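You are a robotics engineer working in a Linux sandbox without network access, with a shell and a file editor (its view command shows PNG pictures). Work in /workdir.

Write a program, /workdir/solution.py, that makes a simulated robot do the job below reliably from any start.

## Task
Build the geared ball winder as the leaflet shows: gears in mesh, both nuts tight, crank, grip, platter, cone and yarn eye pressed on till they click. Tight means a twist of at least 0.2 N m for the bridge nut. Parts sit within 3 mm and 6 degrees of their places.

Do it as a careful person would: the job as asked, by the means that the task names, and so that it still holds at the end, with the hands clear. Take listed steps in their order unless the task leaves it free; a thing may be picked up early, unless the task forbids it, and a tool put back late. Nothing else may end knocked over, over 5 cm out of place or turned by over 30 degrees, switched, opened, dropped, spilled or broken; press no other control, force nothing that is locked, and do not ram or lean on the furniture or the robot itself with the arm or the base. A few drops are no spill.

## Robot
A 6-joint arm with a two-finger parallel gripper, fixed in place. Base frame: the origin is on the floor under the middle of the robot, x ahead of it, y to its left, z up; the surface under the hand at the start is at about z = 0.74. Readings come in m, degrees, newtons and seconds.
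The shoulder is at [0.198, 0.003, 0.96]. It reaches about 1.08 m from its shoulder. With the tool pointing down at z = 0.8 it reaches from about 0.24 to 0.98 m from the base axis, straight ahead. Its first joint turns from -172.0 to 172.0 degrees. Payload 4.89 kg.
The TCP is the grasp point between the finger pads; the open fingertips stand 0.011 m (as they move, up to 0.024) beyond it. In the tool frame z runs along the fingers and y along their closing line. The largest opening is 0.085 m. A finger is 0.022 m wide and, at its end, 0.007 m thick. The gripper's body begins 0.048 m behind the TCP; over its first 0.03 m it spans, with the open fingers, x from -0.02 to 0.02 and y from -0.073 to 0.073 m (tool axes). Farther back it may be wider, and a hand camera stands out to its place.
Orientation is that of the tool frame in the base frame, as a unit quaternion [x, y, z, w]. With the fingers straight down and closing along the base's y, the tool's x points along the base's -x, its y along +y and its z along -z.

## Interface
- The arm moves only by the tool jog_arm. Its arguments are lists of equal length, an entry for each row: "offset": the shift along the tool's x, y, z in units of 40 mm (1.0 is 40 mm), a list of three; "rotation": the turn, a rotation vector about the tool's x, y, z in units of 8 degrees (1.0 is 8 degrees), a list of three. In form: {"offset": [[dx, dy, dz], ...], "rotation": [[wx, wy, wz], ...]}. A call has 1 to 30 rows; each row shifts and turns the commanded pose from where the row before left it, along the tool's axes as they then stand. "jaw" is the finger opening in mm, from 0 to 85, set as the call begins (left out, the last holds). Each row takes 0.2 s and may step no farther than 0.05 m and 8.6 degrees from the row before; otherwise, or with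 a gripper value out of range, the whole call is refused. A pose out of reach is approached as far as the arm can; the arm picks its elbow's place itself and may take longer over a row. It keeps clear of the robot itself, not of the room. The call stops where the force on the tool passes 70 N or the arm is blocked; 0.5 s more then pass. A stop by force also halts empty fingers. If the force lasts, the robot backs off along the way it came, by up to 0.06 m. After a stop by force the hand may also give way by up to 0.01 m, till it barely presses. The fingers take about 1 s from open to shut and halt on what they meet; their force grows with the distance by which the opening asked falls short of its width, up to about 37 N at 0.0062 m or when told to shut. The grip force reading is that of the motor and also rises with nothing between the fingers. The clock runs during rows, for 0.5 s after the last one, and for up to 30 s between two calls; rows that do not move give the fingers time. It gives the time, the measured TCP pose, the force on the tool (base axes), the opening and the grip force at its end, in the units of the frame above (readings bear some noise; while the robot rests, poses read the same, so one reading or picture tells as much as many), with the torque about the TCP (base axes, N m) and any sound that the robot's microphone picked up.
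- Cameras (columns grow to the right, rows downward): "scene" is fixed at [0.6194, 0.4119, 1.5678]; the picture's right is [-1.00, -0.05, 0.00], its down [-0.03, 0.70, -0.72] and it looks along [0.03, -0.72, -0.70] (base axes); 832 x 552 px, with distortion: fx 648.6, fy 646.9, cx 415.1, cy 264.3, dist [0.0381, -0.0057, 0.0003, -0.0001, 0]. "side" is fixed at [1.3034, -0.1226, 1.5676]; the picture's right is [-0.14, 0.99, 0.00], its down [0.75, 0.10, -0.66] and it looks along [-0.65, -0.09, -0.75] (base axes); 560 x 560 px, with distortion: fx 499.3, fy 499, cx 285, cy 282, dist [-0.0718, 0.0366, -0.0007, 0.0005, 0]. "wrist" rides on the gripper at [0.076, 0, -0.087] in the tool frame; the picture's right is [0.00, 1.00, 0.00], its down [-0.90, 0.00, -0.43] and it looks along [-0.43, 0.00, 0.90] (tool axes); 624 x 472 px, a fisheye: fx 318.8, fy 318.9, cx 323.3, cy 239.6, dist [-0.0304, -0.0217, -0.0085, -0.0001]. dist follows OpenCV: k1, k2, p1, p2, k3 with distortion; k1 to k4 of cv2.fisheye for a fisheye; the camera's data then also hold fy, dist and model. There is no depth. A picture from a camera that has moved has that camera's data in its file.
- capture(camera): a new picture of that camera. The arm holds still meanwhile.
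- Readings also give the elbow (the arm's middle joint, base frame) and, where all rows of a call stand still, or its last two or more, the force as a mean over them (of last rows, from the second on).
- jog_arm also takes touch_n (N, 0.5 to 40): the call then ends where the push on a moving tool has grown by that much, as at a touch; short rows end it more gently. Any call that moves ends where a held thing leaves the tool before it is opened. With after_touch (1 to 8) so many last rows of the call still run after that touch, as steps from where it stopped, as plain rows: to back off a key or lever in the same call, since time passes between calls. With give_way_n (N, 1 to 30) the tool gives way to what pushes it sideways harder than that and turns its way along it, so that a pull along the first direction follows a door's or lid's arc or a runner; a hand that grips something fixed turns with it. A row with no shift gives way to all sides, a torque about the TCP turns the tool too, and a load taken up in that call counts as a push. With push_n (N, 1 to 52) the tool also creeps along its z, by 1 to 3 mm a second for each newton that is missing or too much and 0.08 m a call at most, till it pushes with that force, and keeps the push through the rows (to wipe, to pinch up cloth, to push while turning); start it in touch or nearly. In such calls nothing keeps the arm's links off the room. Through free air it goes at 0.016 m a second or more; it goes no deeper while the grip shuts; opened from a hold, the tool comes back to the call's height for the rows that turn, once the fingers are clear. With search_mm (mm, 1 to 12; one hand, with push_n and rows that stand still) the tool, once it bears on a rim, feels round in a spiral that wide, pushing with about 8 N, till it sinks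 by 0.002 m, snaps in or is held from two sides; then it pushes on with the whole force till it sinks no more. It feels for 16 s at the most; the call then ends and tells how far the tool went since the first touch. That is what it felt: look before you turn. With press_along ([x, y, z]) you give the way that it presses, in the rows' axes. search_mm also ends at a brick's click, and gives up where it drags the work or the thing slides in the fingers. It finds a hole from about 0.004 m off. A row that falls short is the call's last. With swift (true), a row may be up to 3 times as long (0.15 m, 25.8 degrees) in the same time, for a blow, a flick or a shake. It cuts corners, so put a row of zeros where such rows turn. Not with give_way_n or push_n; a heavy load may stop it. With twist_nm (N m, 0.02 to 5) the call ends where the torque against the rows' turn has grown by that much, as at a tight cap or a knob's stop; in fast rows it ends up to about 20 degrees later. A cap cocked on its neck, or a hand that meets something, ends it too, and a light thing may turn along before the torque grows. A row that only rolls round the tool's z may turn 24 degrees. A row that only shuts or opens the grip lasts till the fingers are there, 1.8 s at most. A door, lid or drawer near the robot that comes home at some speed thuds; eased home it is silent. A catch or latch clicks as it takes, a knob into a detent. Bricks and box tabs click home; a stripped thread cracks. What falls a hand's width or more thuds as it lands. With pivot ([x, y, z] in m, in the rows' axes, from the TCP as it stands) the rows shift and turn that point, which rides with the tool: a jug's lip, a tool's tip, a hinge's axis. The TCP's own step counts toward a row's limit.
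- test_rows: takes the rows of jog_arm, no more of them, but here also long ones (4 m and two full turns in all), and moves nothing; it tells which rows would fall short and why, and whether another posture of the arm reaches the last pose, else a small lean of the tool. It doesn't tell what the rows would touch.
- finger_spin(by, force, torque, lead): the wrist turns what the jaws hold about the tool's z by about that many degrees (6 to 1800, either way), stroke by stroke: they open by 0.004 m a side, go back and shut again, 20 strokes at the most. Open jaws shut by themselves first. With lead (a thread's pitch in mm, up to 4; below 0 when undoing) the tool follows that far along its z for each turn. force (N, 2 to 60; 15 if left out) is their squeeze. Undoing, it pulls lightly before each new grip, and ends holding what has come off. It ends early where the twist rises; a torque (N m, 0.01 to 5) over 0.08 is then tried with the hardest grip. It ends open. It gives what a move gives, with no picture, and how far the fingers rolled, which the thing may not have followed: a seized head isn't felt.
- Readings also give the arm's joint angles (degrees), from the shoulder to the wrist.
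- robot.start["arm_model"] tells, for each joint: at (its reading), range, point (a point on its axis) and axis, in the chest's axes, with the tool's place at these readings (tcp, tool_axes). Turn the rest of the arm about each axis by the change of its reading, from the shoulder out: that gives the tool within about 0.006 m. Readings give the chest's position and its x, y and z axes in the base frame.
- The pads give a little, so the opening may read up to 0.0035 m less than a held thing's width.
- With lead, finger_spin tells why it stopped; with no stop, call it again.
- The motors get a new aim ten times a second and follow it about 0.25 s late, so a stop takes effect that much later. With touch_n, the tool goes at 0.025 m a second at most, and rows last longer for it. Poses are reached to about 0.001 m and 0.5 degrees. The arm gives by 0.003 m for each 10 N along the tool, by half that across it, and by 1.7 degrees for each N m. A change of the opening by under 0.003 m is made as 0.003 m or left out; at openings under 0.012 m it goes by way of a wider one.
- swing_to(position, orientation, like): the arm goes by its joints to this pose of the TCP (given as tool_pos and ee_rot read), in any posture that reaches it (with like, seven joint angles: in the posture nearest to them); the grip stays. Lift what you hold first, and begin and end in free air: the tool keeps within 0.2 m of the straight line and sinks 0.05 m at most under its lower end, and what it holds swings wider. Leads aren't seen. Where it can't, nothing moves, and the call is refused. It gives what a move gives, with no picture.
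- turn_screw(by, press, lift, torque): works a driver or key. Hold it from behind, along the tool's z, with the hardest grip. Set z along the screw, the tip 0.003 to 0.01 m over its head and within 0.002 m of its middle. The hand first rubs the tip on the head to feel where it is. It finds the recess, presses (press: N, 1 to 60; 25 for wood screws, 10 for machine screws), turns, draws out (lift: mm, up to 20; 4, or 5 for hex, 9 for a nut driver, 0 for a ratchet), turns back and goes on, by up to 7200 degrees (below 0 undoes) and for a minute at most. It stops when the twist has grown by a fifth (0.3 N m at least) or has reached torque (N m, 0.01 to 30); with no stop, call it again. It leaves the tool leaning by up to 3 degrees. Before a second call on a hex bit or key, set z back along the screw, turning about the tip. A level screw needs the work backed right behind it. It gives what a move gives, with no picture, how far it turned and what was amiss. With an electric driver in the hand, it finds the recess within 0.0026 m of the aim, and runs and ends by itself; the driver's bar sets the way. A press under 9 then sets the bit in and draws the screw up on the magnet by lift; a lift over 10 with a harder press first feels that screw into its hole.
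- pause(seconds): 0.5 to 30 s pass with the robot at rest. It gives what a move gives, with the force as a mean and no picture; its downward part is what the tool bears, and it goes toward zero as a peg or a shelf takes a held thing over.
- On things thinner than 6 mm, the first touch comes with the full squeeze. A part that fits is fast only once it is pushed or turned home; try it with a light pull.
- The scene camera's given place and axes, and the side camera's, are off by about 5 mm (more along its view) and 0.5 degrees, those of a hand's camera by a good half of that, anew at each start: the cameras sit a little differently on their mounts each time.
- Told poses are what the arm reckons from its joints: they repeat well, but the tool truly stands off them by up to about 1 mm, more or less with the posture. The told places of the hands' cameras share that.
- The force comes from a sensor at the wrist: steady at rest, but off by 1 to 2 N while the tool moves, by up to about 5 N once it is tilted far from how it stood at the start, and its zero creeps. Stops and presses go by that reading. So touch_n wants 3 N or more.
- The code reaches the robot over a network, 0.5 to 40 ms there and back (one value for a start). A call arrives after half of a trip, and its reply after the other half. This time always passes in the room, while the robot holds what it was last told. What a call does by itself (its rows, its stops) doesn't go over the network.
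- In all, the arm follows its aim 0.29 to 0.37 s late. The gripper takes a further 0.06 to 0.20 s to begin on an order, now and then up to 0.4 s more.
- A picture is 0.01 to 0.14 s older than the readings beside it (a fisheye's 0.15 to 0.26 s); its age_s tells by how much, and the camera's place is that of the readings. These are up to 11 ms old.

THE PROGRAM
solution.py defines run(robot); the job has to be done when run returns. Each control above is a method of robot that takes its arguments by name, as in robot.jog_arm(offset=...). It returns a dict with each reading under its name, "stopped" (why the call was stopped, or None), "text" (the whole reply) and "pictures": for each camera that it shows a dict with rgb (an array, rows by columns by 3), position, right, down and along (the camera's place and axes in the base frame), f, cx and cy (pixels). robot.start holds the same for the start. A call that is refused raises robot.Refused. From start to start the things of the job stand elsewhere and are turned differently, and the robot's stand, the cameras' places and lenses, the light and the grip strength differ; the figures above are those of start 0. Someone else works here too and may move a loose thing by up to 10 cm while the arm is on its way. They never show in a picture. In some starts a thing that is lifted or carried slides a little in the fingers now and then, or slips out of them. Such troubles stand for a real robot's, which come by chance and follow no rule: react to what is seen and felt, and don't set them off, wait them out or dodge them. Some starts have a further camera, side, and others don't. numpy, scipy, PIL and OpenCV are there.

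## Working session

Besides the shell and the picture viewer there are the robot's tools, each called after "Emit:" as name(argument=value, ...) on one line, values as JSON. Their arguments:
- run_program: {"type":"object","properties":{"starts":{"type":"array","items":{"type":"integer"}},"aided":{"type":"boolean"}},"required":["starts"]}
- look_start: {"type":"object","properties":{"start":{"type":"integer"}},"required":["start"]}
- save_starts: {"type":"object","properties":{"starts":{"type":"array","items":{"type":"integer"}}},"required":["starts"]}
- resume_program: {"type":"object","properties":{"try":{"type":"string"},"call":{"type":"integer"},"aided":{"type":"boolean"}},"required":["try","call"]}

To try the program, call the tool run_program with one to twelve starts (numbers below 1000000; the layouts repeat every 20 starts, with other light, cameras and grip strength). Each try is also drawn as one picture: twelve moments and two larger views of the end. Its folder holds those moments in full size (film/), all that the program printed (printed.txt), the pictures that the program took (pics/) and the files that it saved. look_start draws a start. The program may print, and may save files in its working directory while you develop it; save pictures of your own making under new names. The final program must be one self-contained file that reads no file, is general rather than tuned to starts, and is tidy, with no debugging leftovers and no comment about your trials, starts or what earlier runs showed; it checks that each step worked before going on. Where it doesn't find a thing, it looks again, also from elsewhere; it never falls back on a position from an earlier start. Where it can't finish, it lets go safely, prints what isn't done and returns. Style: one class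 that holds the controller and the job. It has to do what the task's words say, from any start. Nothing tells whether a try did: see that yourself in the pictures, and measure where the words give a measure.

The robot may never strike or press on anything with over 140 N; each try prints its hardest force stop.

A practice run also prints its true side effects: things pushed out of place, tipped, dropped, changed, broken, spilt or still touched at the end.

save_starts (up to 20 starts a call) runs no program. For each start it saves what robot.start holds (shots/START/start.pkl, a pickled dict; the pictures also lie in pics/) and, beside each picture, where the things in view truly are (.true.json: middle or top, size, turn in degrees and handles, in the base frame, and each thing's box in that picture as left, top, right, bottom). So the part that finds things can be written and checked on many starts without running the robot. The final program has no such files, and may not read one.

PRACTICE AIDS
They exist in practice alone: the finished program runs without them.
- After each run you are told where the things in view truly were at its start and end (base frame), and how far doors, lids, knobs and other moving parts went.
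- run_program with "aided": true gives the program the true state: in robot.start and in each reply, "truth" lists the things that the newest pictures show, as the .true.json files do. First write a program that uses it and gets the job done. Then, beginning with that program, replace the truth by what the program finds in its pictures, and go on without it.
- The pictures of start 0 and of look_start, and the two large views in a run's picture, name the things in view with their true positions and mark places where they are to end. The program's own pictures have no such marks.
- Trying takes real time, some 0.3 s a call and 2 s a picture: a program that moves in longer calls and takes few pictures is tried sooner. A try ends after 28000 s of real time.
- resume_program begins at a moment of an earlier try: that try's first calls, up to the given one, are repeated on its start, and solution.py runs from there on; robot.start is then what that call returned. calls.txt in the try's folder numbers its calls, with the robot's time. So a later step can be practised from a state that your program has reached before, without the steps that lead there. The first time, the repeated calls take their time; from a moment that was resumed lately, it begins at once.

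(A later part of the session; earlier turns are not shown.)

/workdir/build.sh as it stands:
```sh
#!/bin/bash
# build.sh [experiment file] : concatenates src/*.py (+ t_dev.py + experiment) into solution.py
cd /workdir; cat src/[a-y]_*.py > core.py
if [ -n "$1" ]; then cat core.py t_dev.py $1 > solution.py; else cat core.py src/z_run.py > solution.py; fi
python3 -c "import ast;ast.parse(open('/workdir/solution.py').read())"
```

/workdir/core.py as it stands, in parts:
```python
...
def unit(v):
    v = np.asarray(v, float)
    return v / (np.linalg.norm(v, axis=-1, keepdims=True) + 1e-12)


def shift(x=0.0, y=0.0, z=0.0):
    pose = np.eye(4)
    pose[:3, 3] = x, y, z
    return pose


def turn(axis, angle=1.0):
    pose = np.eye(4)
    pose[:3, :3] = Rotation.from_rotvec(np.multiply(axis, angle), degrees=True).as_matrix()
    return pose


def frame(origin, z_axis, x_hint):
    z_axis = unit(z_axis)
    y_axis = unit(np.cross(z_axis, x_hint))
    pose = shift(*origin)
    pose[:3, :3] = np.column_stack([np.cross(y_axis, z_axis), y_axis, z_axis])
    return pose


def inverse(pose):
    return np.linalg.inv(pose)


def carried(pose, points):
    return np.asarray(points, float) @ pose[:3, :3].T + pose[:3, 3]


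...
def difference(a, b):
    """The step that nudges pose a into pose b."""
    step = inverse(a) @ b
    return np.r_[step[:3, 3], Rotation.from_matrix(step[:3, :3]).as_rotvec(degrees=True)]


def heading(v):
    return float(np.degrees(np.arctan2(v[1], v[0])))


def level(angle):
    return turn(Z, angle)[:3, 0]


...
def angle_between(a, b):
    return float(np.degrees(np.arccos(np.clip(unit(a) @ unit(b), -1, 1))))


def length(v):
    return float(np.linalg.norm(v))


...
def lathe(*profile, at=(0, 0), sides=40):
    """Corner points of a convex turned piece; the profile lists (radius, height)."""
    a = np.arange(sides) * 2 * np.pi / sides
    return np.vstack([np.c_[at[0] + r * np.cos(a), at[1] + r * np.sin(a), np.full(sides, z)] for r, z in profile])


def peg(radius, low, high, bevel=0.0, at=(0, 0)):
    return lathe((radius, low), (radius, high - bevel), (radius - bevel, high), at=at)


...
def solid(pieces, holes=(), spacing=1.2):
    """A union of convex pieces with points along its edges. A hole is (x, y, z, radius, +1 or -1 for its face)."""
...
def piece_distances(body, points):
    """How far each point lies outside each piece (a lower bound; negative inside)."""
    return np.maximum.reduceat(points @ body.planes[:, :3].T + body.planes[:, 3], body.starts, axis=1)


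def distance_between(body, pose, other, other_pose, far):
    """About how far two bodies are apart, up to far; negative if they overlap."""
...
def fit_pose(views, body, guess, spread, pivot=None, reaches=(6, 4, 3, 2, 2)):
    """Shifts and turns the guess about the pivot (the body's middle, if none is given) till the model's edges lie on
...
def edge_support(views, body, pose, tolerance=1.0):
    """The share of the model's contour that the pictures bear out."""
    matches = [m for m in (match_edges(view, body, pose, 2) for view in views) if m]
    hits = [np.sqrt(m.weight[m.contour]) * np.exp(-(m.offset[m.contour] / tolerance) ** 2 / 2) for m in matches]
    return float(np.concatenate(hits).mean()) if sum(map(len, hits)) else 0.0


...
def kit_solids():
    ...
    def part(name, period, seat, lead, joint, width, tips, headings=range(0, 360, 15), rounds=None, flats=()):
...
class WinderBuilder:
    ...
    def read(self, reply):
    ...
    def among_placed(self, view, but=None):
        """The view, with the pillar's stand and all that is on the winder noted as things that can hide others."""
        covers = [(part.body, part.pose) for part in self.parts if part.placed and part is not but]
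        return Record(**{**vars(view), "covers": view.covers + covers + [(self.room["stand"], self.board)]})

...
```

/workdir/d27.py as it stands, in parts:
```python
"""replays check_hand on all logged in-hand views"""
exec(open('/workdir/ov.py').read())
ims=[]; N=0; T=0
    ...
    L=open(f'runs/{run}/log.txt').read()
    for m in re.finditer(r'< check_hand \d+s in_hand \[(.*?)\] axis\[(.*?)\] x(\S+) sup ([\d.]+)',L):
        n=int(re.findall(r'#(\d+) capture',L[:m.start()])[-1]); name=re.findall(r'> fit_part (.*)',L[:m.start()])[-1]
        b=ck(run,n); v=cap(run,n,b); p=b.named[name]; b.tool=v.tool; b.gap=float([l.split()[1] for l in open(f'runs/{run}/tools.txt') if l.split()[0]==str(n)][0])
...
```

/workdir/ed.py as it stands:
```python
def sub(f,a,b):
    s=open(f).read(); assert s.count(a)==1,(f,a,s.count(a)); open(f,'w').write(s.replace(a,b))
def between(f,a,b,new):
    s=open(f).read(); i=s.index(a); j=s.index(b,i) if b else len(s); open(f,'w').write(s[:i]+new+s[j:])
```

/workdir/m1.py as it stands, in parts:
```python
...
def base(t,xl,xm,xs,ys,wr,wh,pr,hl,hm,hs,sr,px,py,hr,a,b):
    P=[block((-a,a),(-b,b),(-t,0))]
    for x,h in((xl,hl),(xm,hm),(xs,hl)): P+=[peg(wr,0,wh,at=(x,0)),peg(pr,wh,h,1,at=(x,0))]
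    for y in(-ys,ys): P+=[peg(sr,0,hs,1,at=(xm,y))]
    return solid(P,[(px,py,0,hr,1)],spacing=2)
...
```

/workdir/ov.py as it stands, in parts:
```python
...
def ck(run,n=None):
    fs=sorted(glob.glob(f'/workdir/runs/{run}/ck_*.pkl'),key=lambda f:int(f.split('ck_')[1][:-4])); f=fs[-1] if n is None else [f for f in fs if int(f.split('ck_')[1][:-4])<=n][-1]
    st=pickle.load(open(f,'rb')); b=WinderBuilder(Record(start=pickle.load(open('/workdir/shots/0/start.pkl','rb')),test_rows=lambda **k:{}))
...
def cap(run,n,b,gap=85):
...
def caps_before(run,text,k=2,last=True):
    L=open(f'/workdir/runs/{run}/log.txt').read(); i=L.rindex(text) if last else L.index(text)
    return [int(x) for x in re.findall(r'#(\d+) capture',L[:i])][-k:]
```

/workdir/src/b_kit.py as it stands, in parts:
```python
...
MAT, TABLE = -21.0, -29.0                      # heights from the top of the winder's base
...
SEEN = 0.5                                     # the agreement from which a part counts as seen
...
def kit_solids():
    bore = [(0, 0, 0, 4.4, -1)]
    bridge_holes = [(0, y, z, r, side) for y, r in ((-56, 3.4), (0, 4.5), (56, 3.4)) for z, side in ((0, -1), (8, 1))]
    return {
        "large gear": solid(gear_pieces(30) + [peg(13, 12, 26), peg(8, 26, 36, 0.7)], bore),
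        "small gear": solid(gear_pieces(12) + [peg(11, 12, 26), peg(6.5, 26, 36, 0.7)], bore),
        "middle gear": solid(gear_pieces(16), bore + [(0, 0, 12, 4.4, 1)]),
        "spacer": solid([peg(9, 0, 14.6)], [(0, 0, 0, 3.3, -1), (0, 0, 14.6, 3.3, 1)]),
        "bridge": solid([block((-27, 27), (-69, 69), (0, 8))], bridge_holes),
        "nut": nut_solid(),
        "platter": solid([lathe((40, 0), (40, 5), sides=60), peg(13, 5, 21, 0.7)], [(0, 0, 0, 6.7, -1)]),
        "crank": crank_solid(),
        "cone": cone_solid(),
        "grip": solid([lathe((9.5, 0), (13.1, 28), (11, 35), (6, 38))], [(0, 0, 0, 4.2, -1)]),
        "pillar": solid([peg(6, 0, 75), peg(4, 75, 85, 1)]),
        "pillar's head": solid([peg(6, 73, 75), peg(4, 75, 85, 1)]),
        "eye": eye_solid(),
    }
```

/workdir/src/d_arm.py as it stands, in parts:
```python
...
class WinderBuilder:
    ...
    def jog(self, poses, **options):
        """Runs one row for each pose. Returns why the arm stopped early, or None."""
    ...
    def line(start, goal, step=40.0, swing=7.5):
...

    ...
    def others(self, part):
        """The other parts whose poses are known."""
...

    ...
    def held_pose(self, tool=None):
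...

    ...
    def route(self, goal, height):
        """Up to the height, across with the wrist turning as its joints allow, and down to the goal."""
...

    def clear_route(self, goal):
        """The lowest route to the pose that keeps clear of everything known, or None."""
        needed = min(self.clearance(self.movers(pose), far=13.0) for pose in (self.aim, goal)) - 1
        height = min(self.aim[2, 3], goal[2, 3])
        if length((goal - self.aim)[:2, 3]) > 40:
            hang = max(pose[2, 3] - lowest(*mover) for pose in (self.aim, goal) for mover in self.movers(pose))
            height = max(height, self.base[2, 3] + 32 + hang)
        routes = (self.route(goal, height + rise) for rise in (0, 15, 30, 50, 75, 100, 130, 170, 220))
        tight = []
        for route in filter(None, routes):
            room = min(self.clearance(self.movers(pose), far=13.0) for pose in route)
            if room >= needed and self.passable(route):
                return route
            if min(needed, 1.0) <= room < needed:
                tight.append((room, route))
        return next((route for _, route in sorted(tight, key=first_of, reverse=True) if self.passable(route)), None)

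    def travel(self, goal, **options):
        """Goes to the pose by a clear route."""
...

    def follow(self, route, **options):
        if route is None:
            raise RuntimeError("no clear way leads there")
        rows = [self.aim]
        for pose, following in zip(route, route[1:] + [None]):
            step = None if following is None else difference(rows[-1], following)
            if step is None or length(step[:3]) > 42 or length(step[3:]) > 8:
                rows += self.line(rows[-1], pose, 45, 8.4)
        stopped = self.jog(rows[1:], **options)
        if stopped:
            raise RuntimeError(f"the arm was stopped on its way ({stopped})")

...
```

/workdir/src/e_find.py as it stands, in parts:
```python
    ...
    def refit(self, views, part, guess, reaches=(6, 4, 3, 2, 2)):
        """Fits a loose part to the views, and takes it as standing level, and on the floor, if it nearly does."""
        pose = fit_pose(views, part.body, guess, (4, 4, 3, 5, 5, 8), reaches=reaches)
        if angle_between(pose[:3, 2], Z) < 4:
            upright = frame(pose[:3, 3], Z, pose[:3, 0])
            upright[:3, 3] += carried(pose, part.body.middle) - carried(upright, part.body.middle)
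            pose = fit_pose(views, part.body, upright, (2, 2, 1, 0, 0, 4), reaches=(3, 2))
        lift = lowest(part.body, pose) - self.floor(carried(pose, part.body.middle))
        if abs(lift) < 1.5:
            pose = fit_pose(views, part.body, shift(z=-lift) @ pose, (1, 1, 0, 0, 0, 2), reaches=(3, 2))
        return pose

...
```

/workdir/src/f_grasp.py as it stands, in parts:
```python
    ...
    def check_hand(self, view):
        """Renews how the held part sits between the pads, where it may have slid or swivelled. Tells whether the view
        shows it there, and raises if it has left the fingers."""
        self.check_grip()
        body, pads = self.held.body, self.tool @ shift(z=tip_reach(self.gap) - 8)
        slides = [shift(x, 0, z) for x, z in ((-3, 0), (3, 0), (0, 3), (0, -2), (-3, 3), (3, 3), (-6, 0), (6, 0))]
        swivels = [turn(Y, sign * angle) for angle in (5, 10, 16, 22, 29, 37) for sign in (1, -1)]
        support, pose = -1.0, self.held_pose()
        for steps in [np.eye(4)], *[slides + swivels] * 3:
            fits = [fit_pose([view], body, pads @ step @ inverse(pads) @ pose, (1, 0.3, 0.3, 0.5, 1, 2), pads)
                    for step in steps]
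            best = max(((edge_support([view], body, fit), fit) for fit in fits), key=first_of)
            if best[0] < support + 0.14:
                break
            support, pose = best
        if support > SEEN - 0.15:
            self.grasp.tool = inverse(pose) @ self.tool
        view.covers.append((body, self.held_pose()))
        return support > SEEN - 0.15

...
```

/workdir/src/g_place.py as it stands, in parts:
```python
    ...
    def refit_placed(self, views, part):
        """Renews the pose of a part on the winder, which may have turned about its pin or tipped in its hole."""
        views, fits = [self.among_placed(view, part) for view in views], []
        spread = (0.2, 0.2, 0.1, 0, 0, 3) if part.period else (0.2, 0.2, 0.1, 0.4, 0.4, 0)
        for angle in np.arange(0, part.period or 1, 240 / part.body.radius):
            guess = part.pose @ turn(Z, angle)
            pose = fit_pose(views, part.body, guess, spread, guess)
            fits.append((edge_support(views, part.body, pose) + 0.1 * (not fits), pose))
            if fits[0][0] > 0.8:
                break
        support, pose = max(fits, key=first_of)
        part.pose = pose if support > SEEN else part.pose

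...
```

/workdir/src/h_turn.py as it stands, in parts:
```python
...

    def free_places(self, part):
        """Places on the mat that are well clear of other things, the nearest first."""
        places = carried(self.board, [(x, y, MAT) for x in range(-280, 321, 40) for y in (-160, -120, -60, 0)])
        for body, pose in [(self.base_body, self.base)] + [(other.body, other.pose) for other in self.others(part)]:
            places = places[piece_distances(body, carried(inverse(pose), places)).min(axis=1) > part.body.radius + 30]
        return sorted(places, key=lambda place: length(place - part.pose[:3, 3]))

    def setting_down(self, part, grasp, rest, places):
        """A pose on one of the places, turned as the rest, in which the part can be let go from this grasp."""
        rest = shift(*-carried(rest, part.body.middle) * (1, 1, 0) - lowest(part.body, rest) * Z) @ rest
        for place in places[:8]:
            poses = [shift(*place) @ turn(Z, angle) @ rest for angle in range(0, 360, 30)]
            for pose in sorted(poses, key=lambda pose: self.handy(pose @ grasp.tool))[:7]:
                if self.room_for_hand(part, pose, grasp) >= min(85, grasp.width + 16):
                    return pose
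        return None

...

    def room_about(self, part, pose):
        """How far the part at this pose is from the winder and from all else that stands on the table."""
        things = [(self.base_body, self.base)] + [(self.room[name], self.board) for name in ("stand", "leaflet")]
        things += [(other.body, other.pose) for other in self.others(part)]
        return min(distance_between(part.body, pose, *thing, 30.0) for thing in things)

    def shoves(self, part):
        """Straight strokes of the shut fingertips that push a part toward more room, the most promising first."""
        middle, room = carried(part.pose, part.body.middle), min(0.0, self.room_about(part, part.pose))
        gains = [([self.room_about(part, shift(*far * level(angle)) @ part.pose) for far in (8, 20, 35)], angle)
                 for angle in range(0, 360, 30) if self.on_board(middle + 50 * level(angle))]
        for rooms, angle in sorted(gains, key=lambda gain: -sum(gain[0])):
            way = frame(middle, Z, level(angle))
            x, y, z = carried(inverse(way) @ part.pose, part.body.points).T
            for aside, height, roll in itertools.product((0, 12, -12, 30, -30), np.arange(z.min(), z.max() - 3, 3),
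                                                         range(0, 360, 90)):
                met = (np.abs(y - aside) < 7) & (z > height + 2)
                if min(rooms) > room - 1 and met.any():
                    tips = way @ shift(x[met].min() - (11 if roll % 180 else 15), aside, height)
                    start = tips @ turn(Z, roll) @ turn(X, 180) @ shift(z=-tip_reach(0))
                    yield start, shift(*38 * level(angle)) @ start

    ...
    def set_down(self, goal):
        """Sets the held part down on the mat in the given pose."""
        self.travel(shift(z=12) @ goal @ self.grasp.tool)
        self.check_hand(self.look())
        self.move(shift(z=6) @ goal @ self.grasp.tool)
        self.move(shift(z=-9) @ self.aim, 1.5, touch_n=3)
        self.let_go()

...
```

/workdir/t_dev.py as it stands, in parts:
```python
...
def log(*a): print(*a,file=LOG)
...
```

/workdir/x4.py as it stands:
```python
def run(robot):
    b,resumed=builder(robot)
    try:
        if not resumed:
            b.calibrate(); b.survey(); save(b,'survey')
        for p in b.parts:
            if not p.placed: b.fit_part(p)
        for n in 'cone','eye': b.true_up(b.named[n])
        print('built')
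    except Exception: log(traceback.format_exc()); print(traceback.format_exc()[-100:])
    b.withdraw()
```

View /workdir/v/a.png

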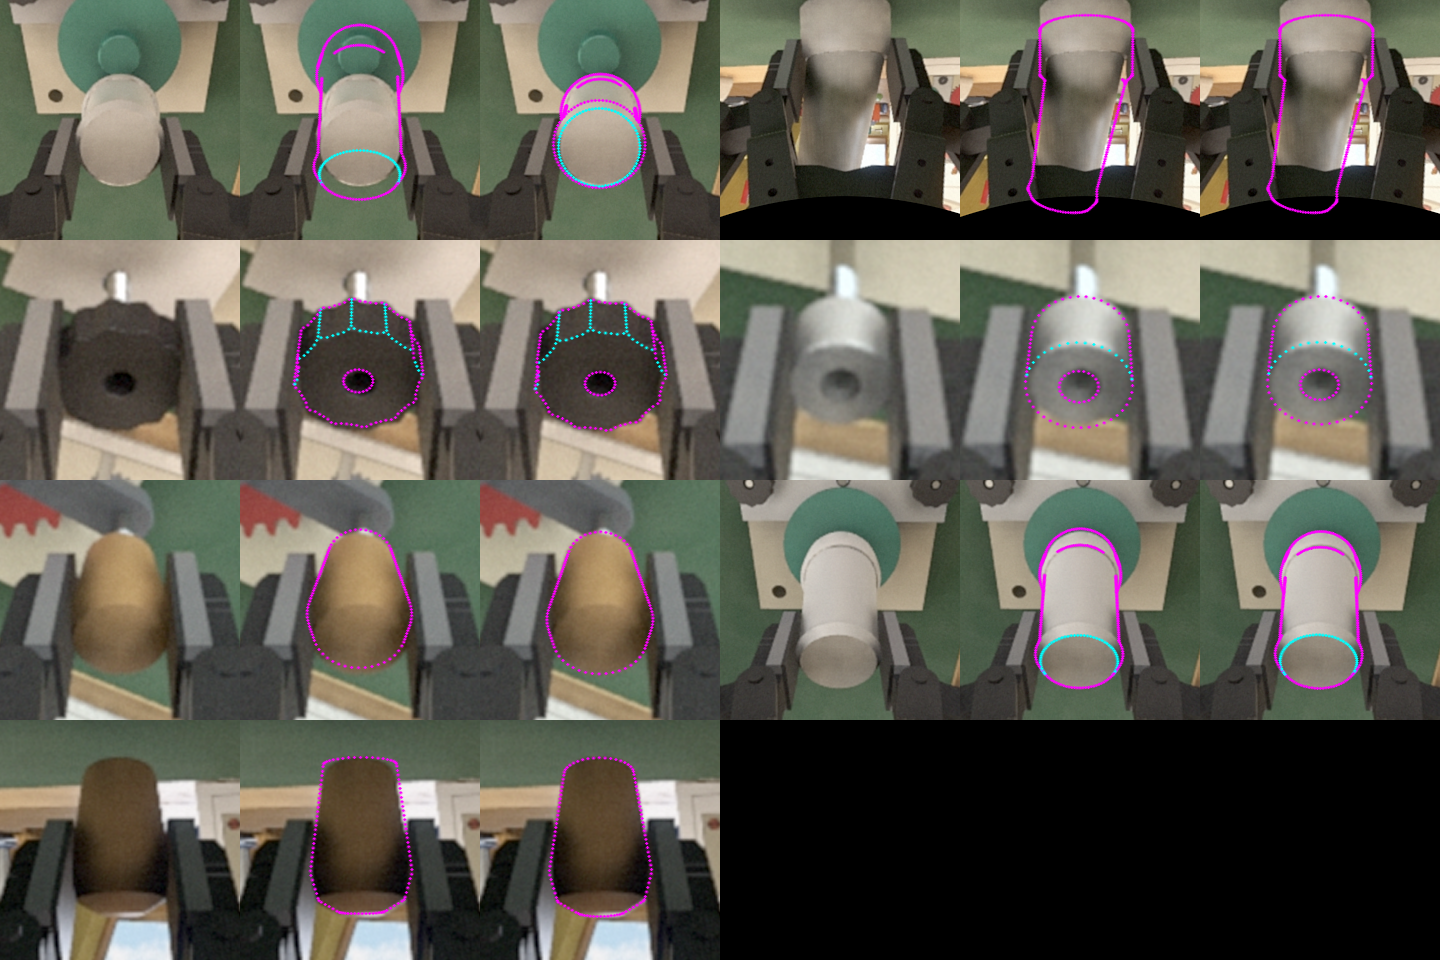

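```bash
cd /workdir && cat > d28.py <<'E'
"""support against model scale for in-hand views"""
exec(open('/workdir/ov.py').read())
import collections
R=collections.defaultdict(list); base=kit_solids()
for run in sys.argv[1:]:
    L=open(f'runs/{run}/log.txt').read()
    for m in re.finditer(r'< check_hand \d+s in_hand \[(.*?)\] axis\[(.*?)\] x(\S+) sup ([\d.]+)',L):
        n=int(re.findall(r'#(\d+) capture',L[:m.start()])[-1]); name=re.findall(r'> fit_part (.*)',L[:m.start()])[-1]
        ax=np.array(m.group(2).split(),float); h=level(float(m.group(3)))
        if abs(ax[2])<0.9: continue
        b=ck(run,n); v=cap(run,n,b); p=b.named[name]
        q=v.tool@frame(np.array(m.group(1).split(),float),ax,h-Z*(h@ax)/ax[2]); sight=unit(carried(q,p.body.middle)-v.pose[:3,3]); piv=shift(*carried(q,p.body.middle))
        R[name].append([edge_support([v],p.body,fit_pose([v],p.body,shift(*d*sight)@q,(.3,.3,.01,.3,.3,1),reaches=(3,2))) for d in range(-6,9,2)])
for k,v in R.items(): print(f'{k:12}',len(v),np.mean(v,axis=0).round(2),np.bincount(np.argmax(v,axis=1),minlength=8))
E
OMP_NUM_THREADS=1 python3 d28.py 030_start{38,43,45,39,31,48,30,34}; grep -h -A1 -e "'jaw': 0}" runs/030_start3[01]/log.txt | grep -o ' g[0-9.]*' | tr -d '\n'
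```

```text
large gear   16 [0.24 0.29 0.57 0.8  0.62 0.32 0.22 0.19] [ 0  0  0 16  0  0  0  0]
small gear   17 [0.41 0.55 0.68 0.74 0.71 0.61 0.51 0.43] [ 0  0  0 13  4  0  0  0]
middle gear  16 [0.38 0.48 0.67 0.81 0.73 0.56 0.42 0.33] [ 0  0  0 16  0  0  0  0]
spacer       32 [0.5  0.57 0.64 0.7  0.74 0.74 0.7  0.65] [ 0  0  0  2 16 11  3  0]
bridge       18 [0.21 0.32 0.56 0.92 0.6  0.32 0.21 0.16] [ 0  0  0 18  0  0  0  0]
nut          34 [0.45 0.55 0.67 0.72 0.67 0.56 0.45 0.36] [ 0  0  1 30  3  0  0  0]
platter      16 [0.17 0.27 0.51 0.8  0.66 0.41 0.3  0.25] [ 0  0  0 16  0  0  0  0]
crank        18 [0.47 0.52 0.65 0.69 0.63 0.55 0.5  0.48] [ 0  0  0 16  2  0  0  0]
cone         19 [0.43 0.57 0.69 0.82 0.74 0.61 0.53 0.45] [ 0  0  0 17  1  0  1  0]
grip         16 [0.53 0.59 0.69 0.75 0.7  0.6  0.54 0.47] [ 0  1  1 14  0  0  0  0]
pillar       17 [0.55 0.6  0.68 0.73 0.7  0.67 0.65 0.6 ] [ 0  0  0 12  4  0  1  0]
eye          16 [0.48 0.58 0.67 0.71 0.71 0.66 0.6  0.53] [ 0  0  0 12  4  0  0  0]
 g25.6 g22.1 g52.1 g18.1 g17.6 g54.0 g26.5 g27.5 g26.0 g29.2 g46.0 g46.0 g36.3 g24.8 g25.6 g12.0 g18.9 g17.6 g25.6 g22.0 g52.0 g18.0 g18.0 g54.0 g26.4 g26.4 g26.0 g29.1 g29.1 g44.4 g36.4 g24.8 g25.6 g12.0 g18.8 g17.6
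```

```bash
cd /workdir && cat > d29.py <<'E'
exec(open('/workdir/ov.py').read())
V=[]
for run in sys.argv[1:]:
    L=open(f'runs/{run}/log.txt').read()
    for m in re.finditer(r'< check_hand \d+s in_hand \[(.*?)\] axis\[(.*?)\] x(\S+) sup ([\d.]+)',L):
        n=int(re.findall(r'#(\d+) capture',L[:m.start()])[-1]); name=re.findall(r'> fit_part (.*)',L[:m.start()])[-1]
        ax=np.array(m.group(2).split(),float); h=level(float(m.group(3)))
        if name!='spacer': continue
        b=ck(run,n); v=cap(run,n,b); V.append((v,v.tool@frame(np.array(m.group(1).split(),float),ax,h-Z*(h@ax)/ax[2])))
for r,bev,hole,H in [(9,0,3.3,14.6),(8.8,0,3.3,14.6),(8.7,0,3.3,14.6),(9,0.5,3.3,14.6),(9,0.8,3.3,14.6),(9,0,3.0,14.6),(8.8,0,3.0,14.6),(8.8,0,3.1,14),(8.8,0,3.1,15),(8.85,0.4,3.1,14.6)]:
    body=solid([lathe((r-bev,0),(r,bev+1e-3),(r,H-bev-1e-3),(r-bev,H)) if bev else peg(r,0,H)],[(0,0,0,hole,-1),(0,0,H,hole,1)])
    S=[[edge_support([v],body,fit_pose([v],body,shift(*d*unit(carried(q,body.middle)-v.pose[:3,3]))@q,(.5,.5,.01,.3,.3,1),reaches=(3,2))) for d in range(-4,7,2)] for v,q in V]
    print(r,bev,hole,H,np.mean(S,axis=0).round(2))
E
OMP_NUM_THREADS=1 python3 d29.py 030_start{38,43,45,39,31,48,30,34}
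```

```text
9 0 3.3 14.6 [0.57 0.64 0.7  0.74 0.74 0.7 ]
8.8 0 3.3 14.6 [0.63 0.7  0.75 0.76 0.72 0.66]
8.7 0 3.3 14.6 [0.66 0.72 0.76 0.75 0.7  0.64]
9 0.5 3.3 14.6 [0.67 0.73 0.76 0.74 0.69 0.63]
9 0.8 3.3 14.6 [0.72 0.75 0.75 0.7  0.64 0.59]
9 0 3.0 14.6 [0.52 0.57 0.63 0.67 0.67 0.63]
8.8 0 3.0 14.6 [0.57 0.63 0.67 0.68 0.64 0.58]
8.8 0 3.1 14 [0.67 0.7  0.7  0.66 0.61 0.55]
8.8 0 3.1 15 [0.54 0.6  0.67 0.71 0.7  0.64]
8.85 0.4 3.1 14.6 [0.67 0.71 0.71 0.68 0.62 0.56]
```

```bash
cd /workdir && python3 - <<'E'
exec(open('/workdir/ed.py').read())
sub('src/b_kit.py','peg(9, 0, 14.6)','peg(8.75, 0, 14.6)')
between('src/f_grasp.py','        slides = [','        if support > SEEN - 0.15','''        steps = [shift(x, 0, z) for x in (-8, -4, 0, 4, 8) for z in (-4, 0, 4, 8)]
        steps += [turn(Y, sign * angle) for angle in (5, 10, 16, 22, 29, 37) for sign in (1, -1)]

        def fitted(guess):
            fit = fit_pose([view], body, guess, (1, 0.3, 0.3, 0.5, 1, 2), pads)
            return edge_support([view], body, fit), fit

        as_held = shifted = fitted(self.held_pose())
        for _ in range(3):
            before, shifted = shifted, max((fitted(pads @ step @ inverse(pads) @ shifted[1]) for step in steps),
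                                           key=first_of)
            if shifted[0] < before[0] + 0.05:
                break
        support, pose = shifted if shifted[0] > as_held[0] + 0.14 else as_held
''')
sub('src/e_find.py','''        if angle_between(pose[:3, 2], Z) < 4:
            upright = frame''','''        standing = angle_between(pose[:3, 2], Z) < 4
        if standing:
            upright = frame''')
sub('src/e_find.py','''        if abs(lift) < 1.5:
            pose = fit_pose(views, part.body, shift(z=-lift) @ pose, (1, 1, 0, 0, 0, 2), reaches=(3, 2))
''','''        if abs(lift) < (4 if standing else 1.5):
            pose = fit_pose(views, part.body, shift(z=-lift) @ pose, (2, 2, 0, 0, 0, 2), reaches=(3, 2))
''')
sub('src/d_arm.py','''    def clear_route(self, goal):
        """The lowest route to the pose that keeps clear of everything known, or None."""''','''    def clear_route(self, goal, above=32.0):
        """The lowest route to the pose that keeps clear of everything known, and so far above the base's top on a
        longer way; or None."""''')
sub('src/d_arm.py','self.base[2, 3] + 32 + hang','self.base[2, 3] + above + hang')
between('src/d_arm.py','    def follow(','        stopped = self.jog(rows[1:]','''    def follow(self, route, **options):
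        """Runs along the route; slowly with a part in the hand, so that it would not be flung if it slipped."""
        if route is None:
            raise RuntimeError("no clear way leads there")
        rows, stride = [self.aim], 12 if self.held else 42
        for pose, following in zip(route, route[1:] + [None]):
            step = None if following is None else difference(rows[-1], following)
            if step is None or length(step[:3]) > stride or length(step[3:]) > 8:
                rows += self.line(rows[-1], pose, stride + 3, 8.4)
''')
sub('src/h_turn.py','''        """Sets the held part down on the mat in the given pose."""
        self.travel(shift(z=12) @ goal @ self.grasp.tool)''','''        """Carries the held part low over the mat, and sets it down in the given pose."""
        self.follow(self.clear_route(shift(z=12) @ goal @ self.grasp.tool, MAT + 14))''')
between('src/h_turn.py','    def free_places','    def setting_down','''    def free_places(self, part):
        """Places on the mat that are well clear of other things; first those near the part and far from the front."""
        places = carried(self.board, [(x, y, MAT) for x in range(-280, 361, 40) for y in (-155, -110, -60, -10)])
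        for body, pose in self.things_about(part):
            places = places[piece_distances(body, carried(inverse(pose), places)).min(axis=1) > part.body.radius + 28]
        return sorted(places, key=lambda place: length(place - part.pose[:3, 3]) - 0.6 * place @ self.board[:3, 1])

''')
sub('src/h_turn.py','''    def free_places(''','''    def things_about(self, part):
        """The winder and all else that stands on the table, as (body, pose)s."""
        things = [(self.base_body, self.base)] + [(self.room[name], self.board) for name in ("stand", "leaflet")]
        return things + [(other.body, other.pose) for other in self.others(part)]

    def free_places(''')
between('src/h_turn.py','    def room_about','    def shoves','''    def room_about(self, part, pose):
        return min(distance_between(part.body, pose, *thing, 30.0) for thing in self.things_about(part))

''')
E
./build.sh x4.py; OMP_NUM_THREADS=1 python3 d27.py 030_start{38,27,43,45,32} & cat > d30.py <<'E'
exec(open('/workdir/ov.py').read())
truth={43:0,45:0,31:1,38:-1,27:-1,32:-4,33:-1,39:-1,48:0,30:1,34:2}; E=[]
for st,t in truth.items():
    run=f'030_start{st}'; L=open(f'runs/{run}/log.txt').read(); i=L.rindex('< refit_placed',0,L.rindex('< true_up',0,L.rindex('< true_up')))
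    cs=[int(x) for x in re.findall(r'#(\d+) capture',L[:i])][-2:]; b=ck(run,cs[0]); p=b.named['cone']; V=[b.among_placed(cap(run,n,b),p) for n in cs]
    up=frame(p.pose[:3,3],Z,p.pose[:3,0]); o=[]
    for g,sp in [(p.pose,(.2,.2,.1,0,0,3)),(up,(.2,.2,.1,0,0,3)),(up,(1,1,.5,0,0,5)),(up,(1,1,.5,.3,.3,5)),(up,(1,1,.5,1,1,5))]:
        q=fit_pose(V,p.body,g,sp,g); o.append(heading((inverse(b.base)@q)[:3,0])-t)
    o+=[heading((inverse(b.base)@fit_pose([v],p.body,up,(1,1,.5,0,0,5),up))[:3,0])-t for v in V]
    o.append(heading((inverse(b.base)@p.pose)[:3,0])-t); E.append(o); print(st,t,np.round(o,1),[round(heading((inverse(b.base)@v.pose)[:3,3]-p.seat[:3,3])) for v in V])
print(np.mean(E,0).round(1),np.std(E,0).round(1))
E
OMP_NUM_THREADS=1 python3 d30.py; wait
```

```text
43 0 [ 1.4  1.   0.9  0.7 -1.2  1.1  1.3 -0.1] [-125, -35]
45 0 [ 0.2  0.7  0.9  0.7  0.5  1.7  0.7 -0.3] [-117, -27]
31 1 [1.  2.1 2.1 2.4 2.9 1.6 2.7 0.6] [-129, -39]
38 -1 [1.8 1.5 1.4 1.  0.4 1.5 1.8 1. ] [-130, -40]
27 -1 [3.2 1.9 1.8 2.1 3.9 2.2 1.9 1.3] [-123, -34]
32 -4 [2.9 1.7 1.5 1.4 1.2 3.  1.5 4.7] [-116, -27]
33 -1 [1.3 1.5 1.6 1.9 2.4 1.7 1.5 0.1] [-128, -37]
39 -1 [0.9 1.3 1.  1.6 2.6 1.1 1.3 0.9] [-128, -36]
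48 0 [ 0.7  0.7  0.1  0.  -0.2 -0.4  1.6  0.3] [-117, -28]
30 1 [1.3 1.2 0.7 1.  1.3 1.1 0.9 0.1] [-125, -36]
34 2 [-0.8  1.1  1.2  0.5 -0.7  2.1  0.6 -1.7] [-116, -26]
[1.3 1.3 1.2 1.2 1.2 1.5 1.4 0.6] [1.1 0.4 0.5 0.7 1.5 0.8 0.6 1.5]
030_start38 382 cone True 0.18 0.75 [-12.4   0.2   5.4] 29.8
030_start38 419 cone True 0.28 0.82 [ 4.1  1.1 12.2] 2.7
030_start27 243 nut True 0.46 0.76 [ 2.8  0.4 -4.3] 0.8
030_start45 385 cone True 0.69 0.88 [-1.2  0.   0.6] 1.2
030_start45 452 grip True 0.63 0.8 [-1.2 -0.3  0.8] 16.5
030_start32 370 cone True 0.71 0.81 [-0.3 -0.2  1. ] 1.1
178 1.1057266318396237
```

```bash
cd /workdir && cat > d31.py <<'E'
exec(open('/workdir/ov.py').read())
truth={43:0,45:0,31:1,38:-1,27:-1,32:-4,33:-1,39:-1,48:0,30:1,34:2}; D=[]
for st,t in truth.items():
    run=f'030_start{st}'; L=open(f'runs/{run}/log.txt').read(); i=L.rindex('< refit_placed',0,L.rindex('< true_up',0,L.rindex('< true_up')))
    cs=[int(x) for x in re.findall(r'#(\d+) capture',L[:i])][-2:]; b=ck(run,cs[0]); p=b.named['cone']; D.append((b,[b.among_placed(cap(run,n,b),p) for n in cs],frame(p.pose[:3,3],Z,p.pose[:3,0]),t))
for lean,z0,top in [(11,21.4,0),(10.5,21.4,0),(11.5,21.4,0),(12,21.4,0),(11,21.4,1),(11,21.4,-1),(11,19,2.4),(11,24,-2.6)]:
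    C=shift(z=z0)@turn(Y,lean); body=solid([peg(23,0,24.3,3),carried(C,lathe((20.1,0),(16.6,55.2+top))),carried(C,lathe((16.6,55.2+top),(17.6,60.2+top),(15.2,63.8+top)))],[(0,0,0,13.3,-1)])
    R=[]
    for b,V,up,t in D:
        q=fit_pose(V,body,up,(.5,.5,.3,0,0,5),up); R.append((heading((inverse(b.base)@q)[:3,0])-t,edge_support(V,body,q),*(inverse(b.base)@q)[:3,3]))
    print(lean,z0,top,np.mean(R,0).round(2),np.std(R,0).round(2)[0])
E
OMP_NUM_THREADS=1 python3 d31.py
```

```text
11 21.4 0 [ 1.25  0.79 52.31  0.25 33.25] 0.49
10.5 21.4 0 [ 1.19  0.77 52.57  0.27 33.13] 0.55
11.5 21.4 0 [ 1.41  0.76 52.05  0.22 33.3 ] 0.45
12 21.4 0 [ 1.97  0.7  51.64  0.11 33.29] 0.51
11 21.4 1 [ 0.82  0.77 52.21  0.26 32.81] 0.57
11 21.4 -1 [ 1.7   0.79 52.38  0.24 33.63] 0.49
11 19 2.4 [ 1.4   0.78 52.05  0.25 33.26] 0.47
11 24 -2.6 [ 1.31  0.76 52.57  0.23 33.14] 0.56
```

```bash
cd /workdir && python3 - <<'E'
exec(open('/workdir/ed.py').read())
sub('src/g_place.py','''        for angle in np.arange(0, part.period or 1, 240 / part.body.radius):
            guess = part.pose @ turn(Z, angle)
''','''        last = frame(part.pose[:3, 3], Z, part.pose[:3, 0]) if part.period else part.pose
        for angle in np.arange(0, part.period or 1, 240 / part.body.radius):
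            guess = last @ turn(Z, angle)
''')
E
./build.sh x4.py
```

```text
(no output)
```

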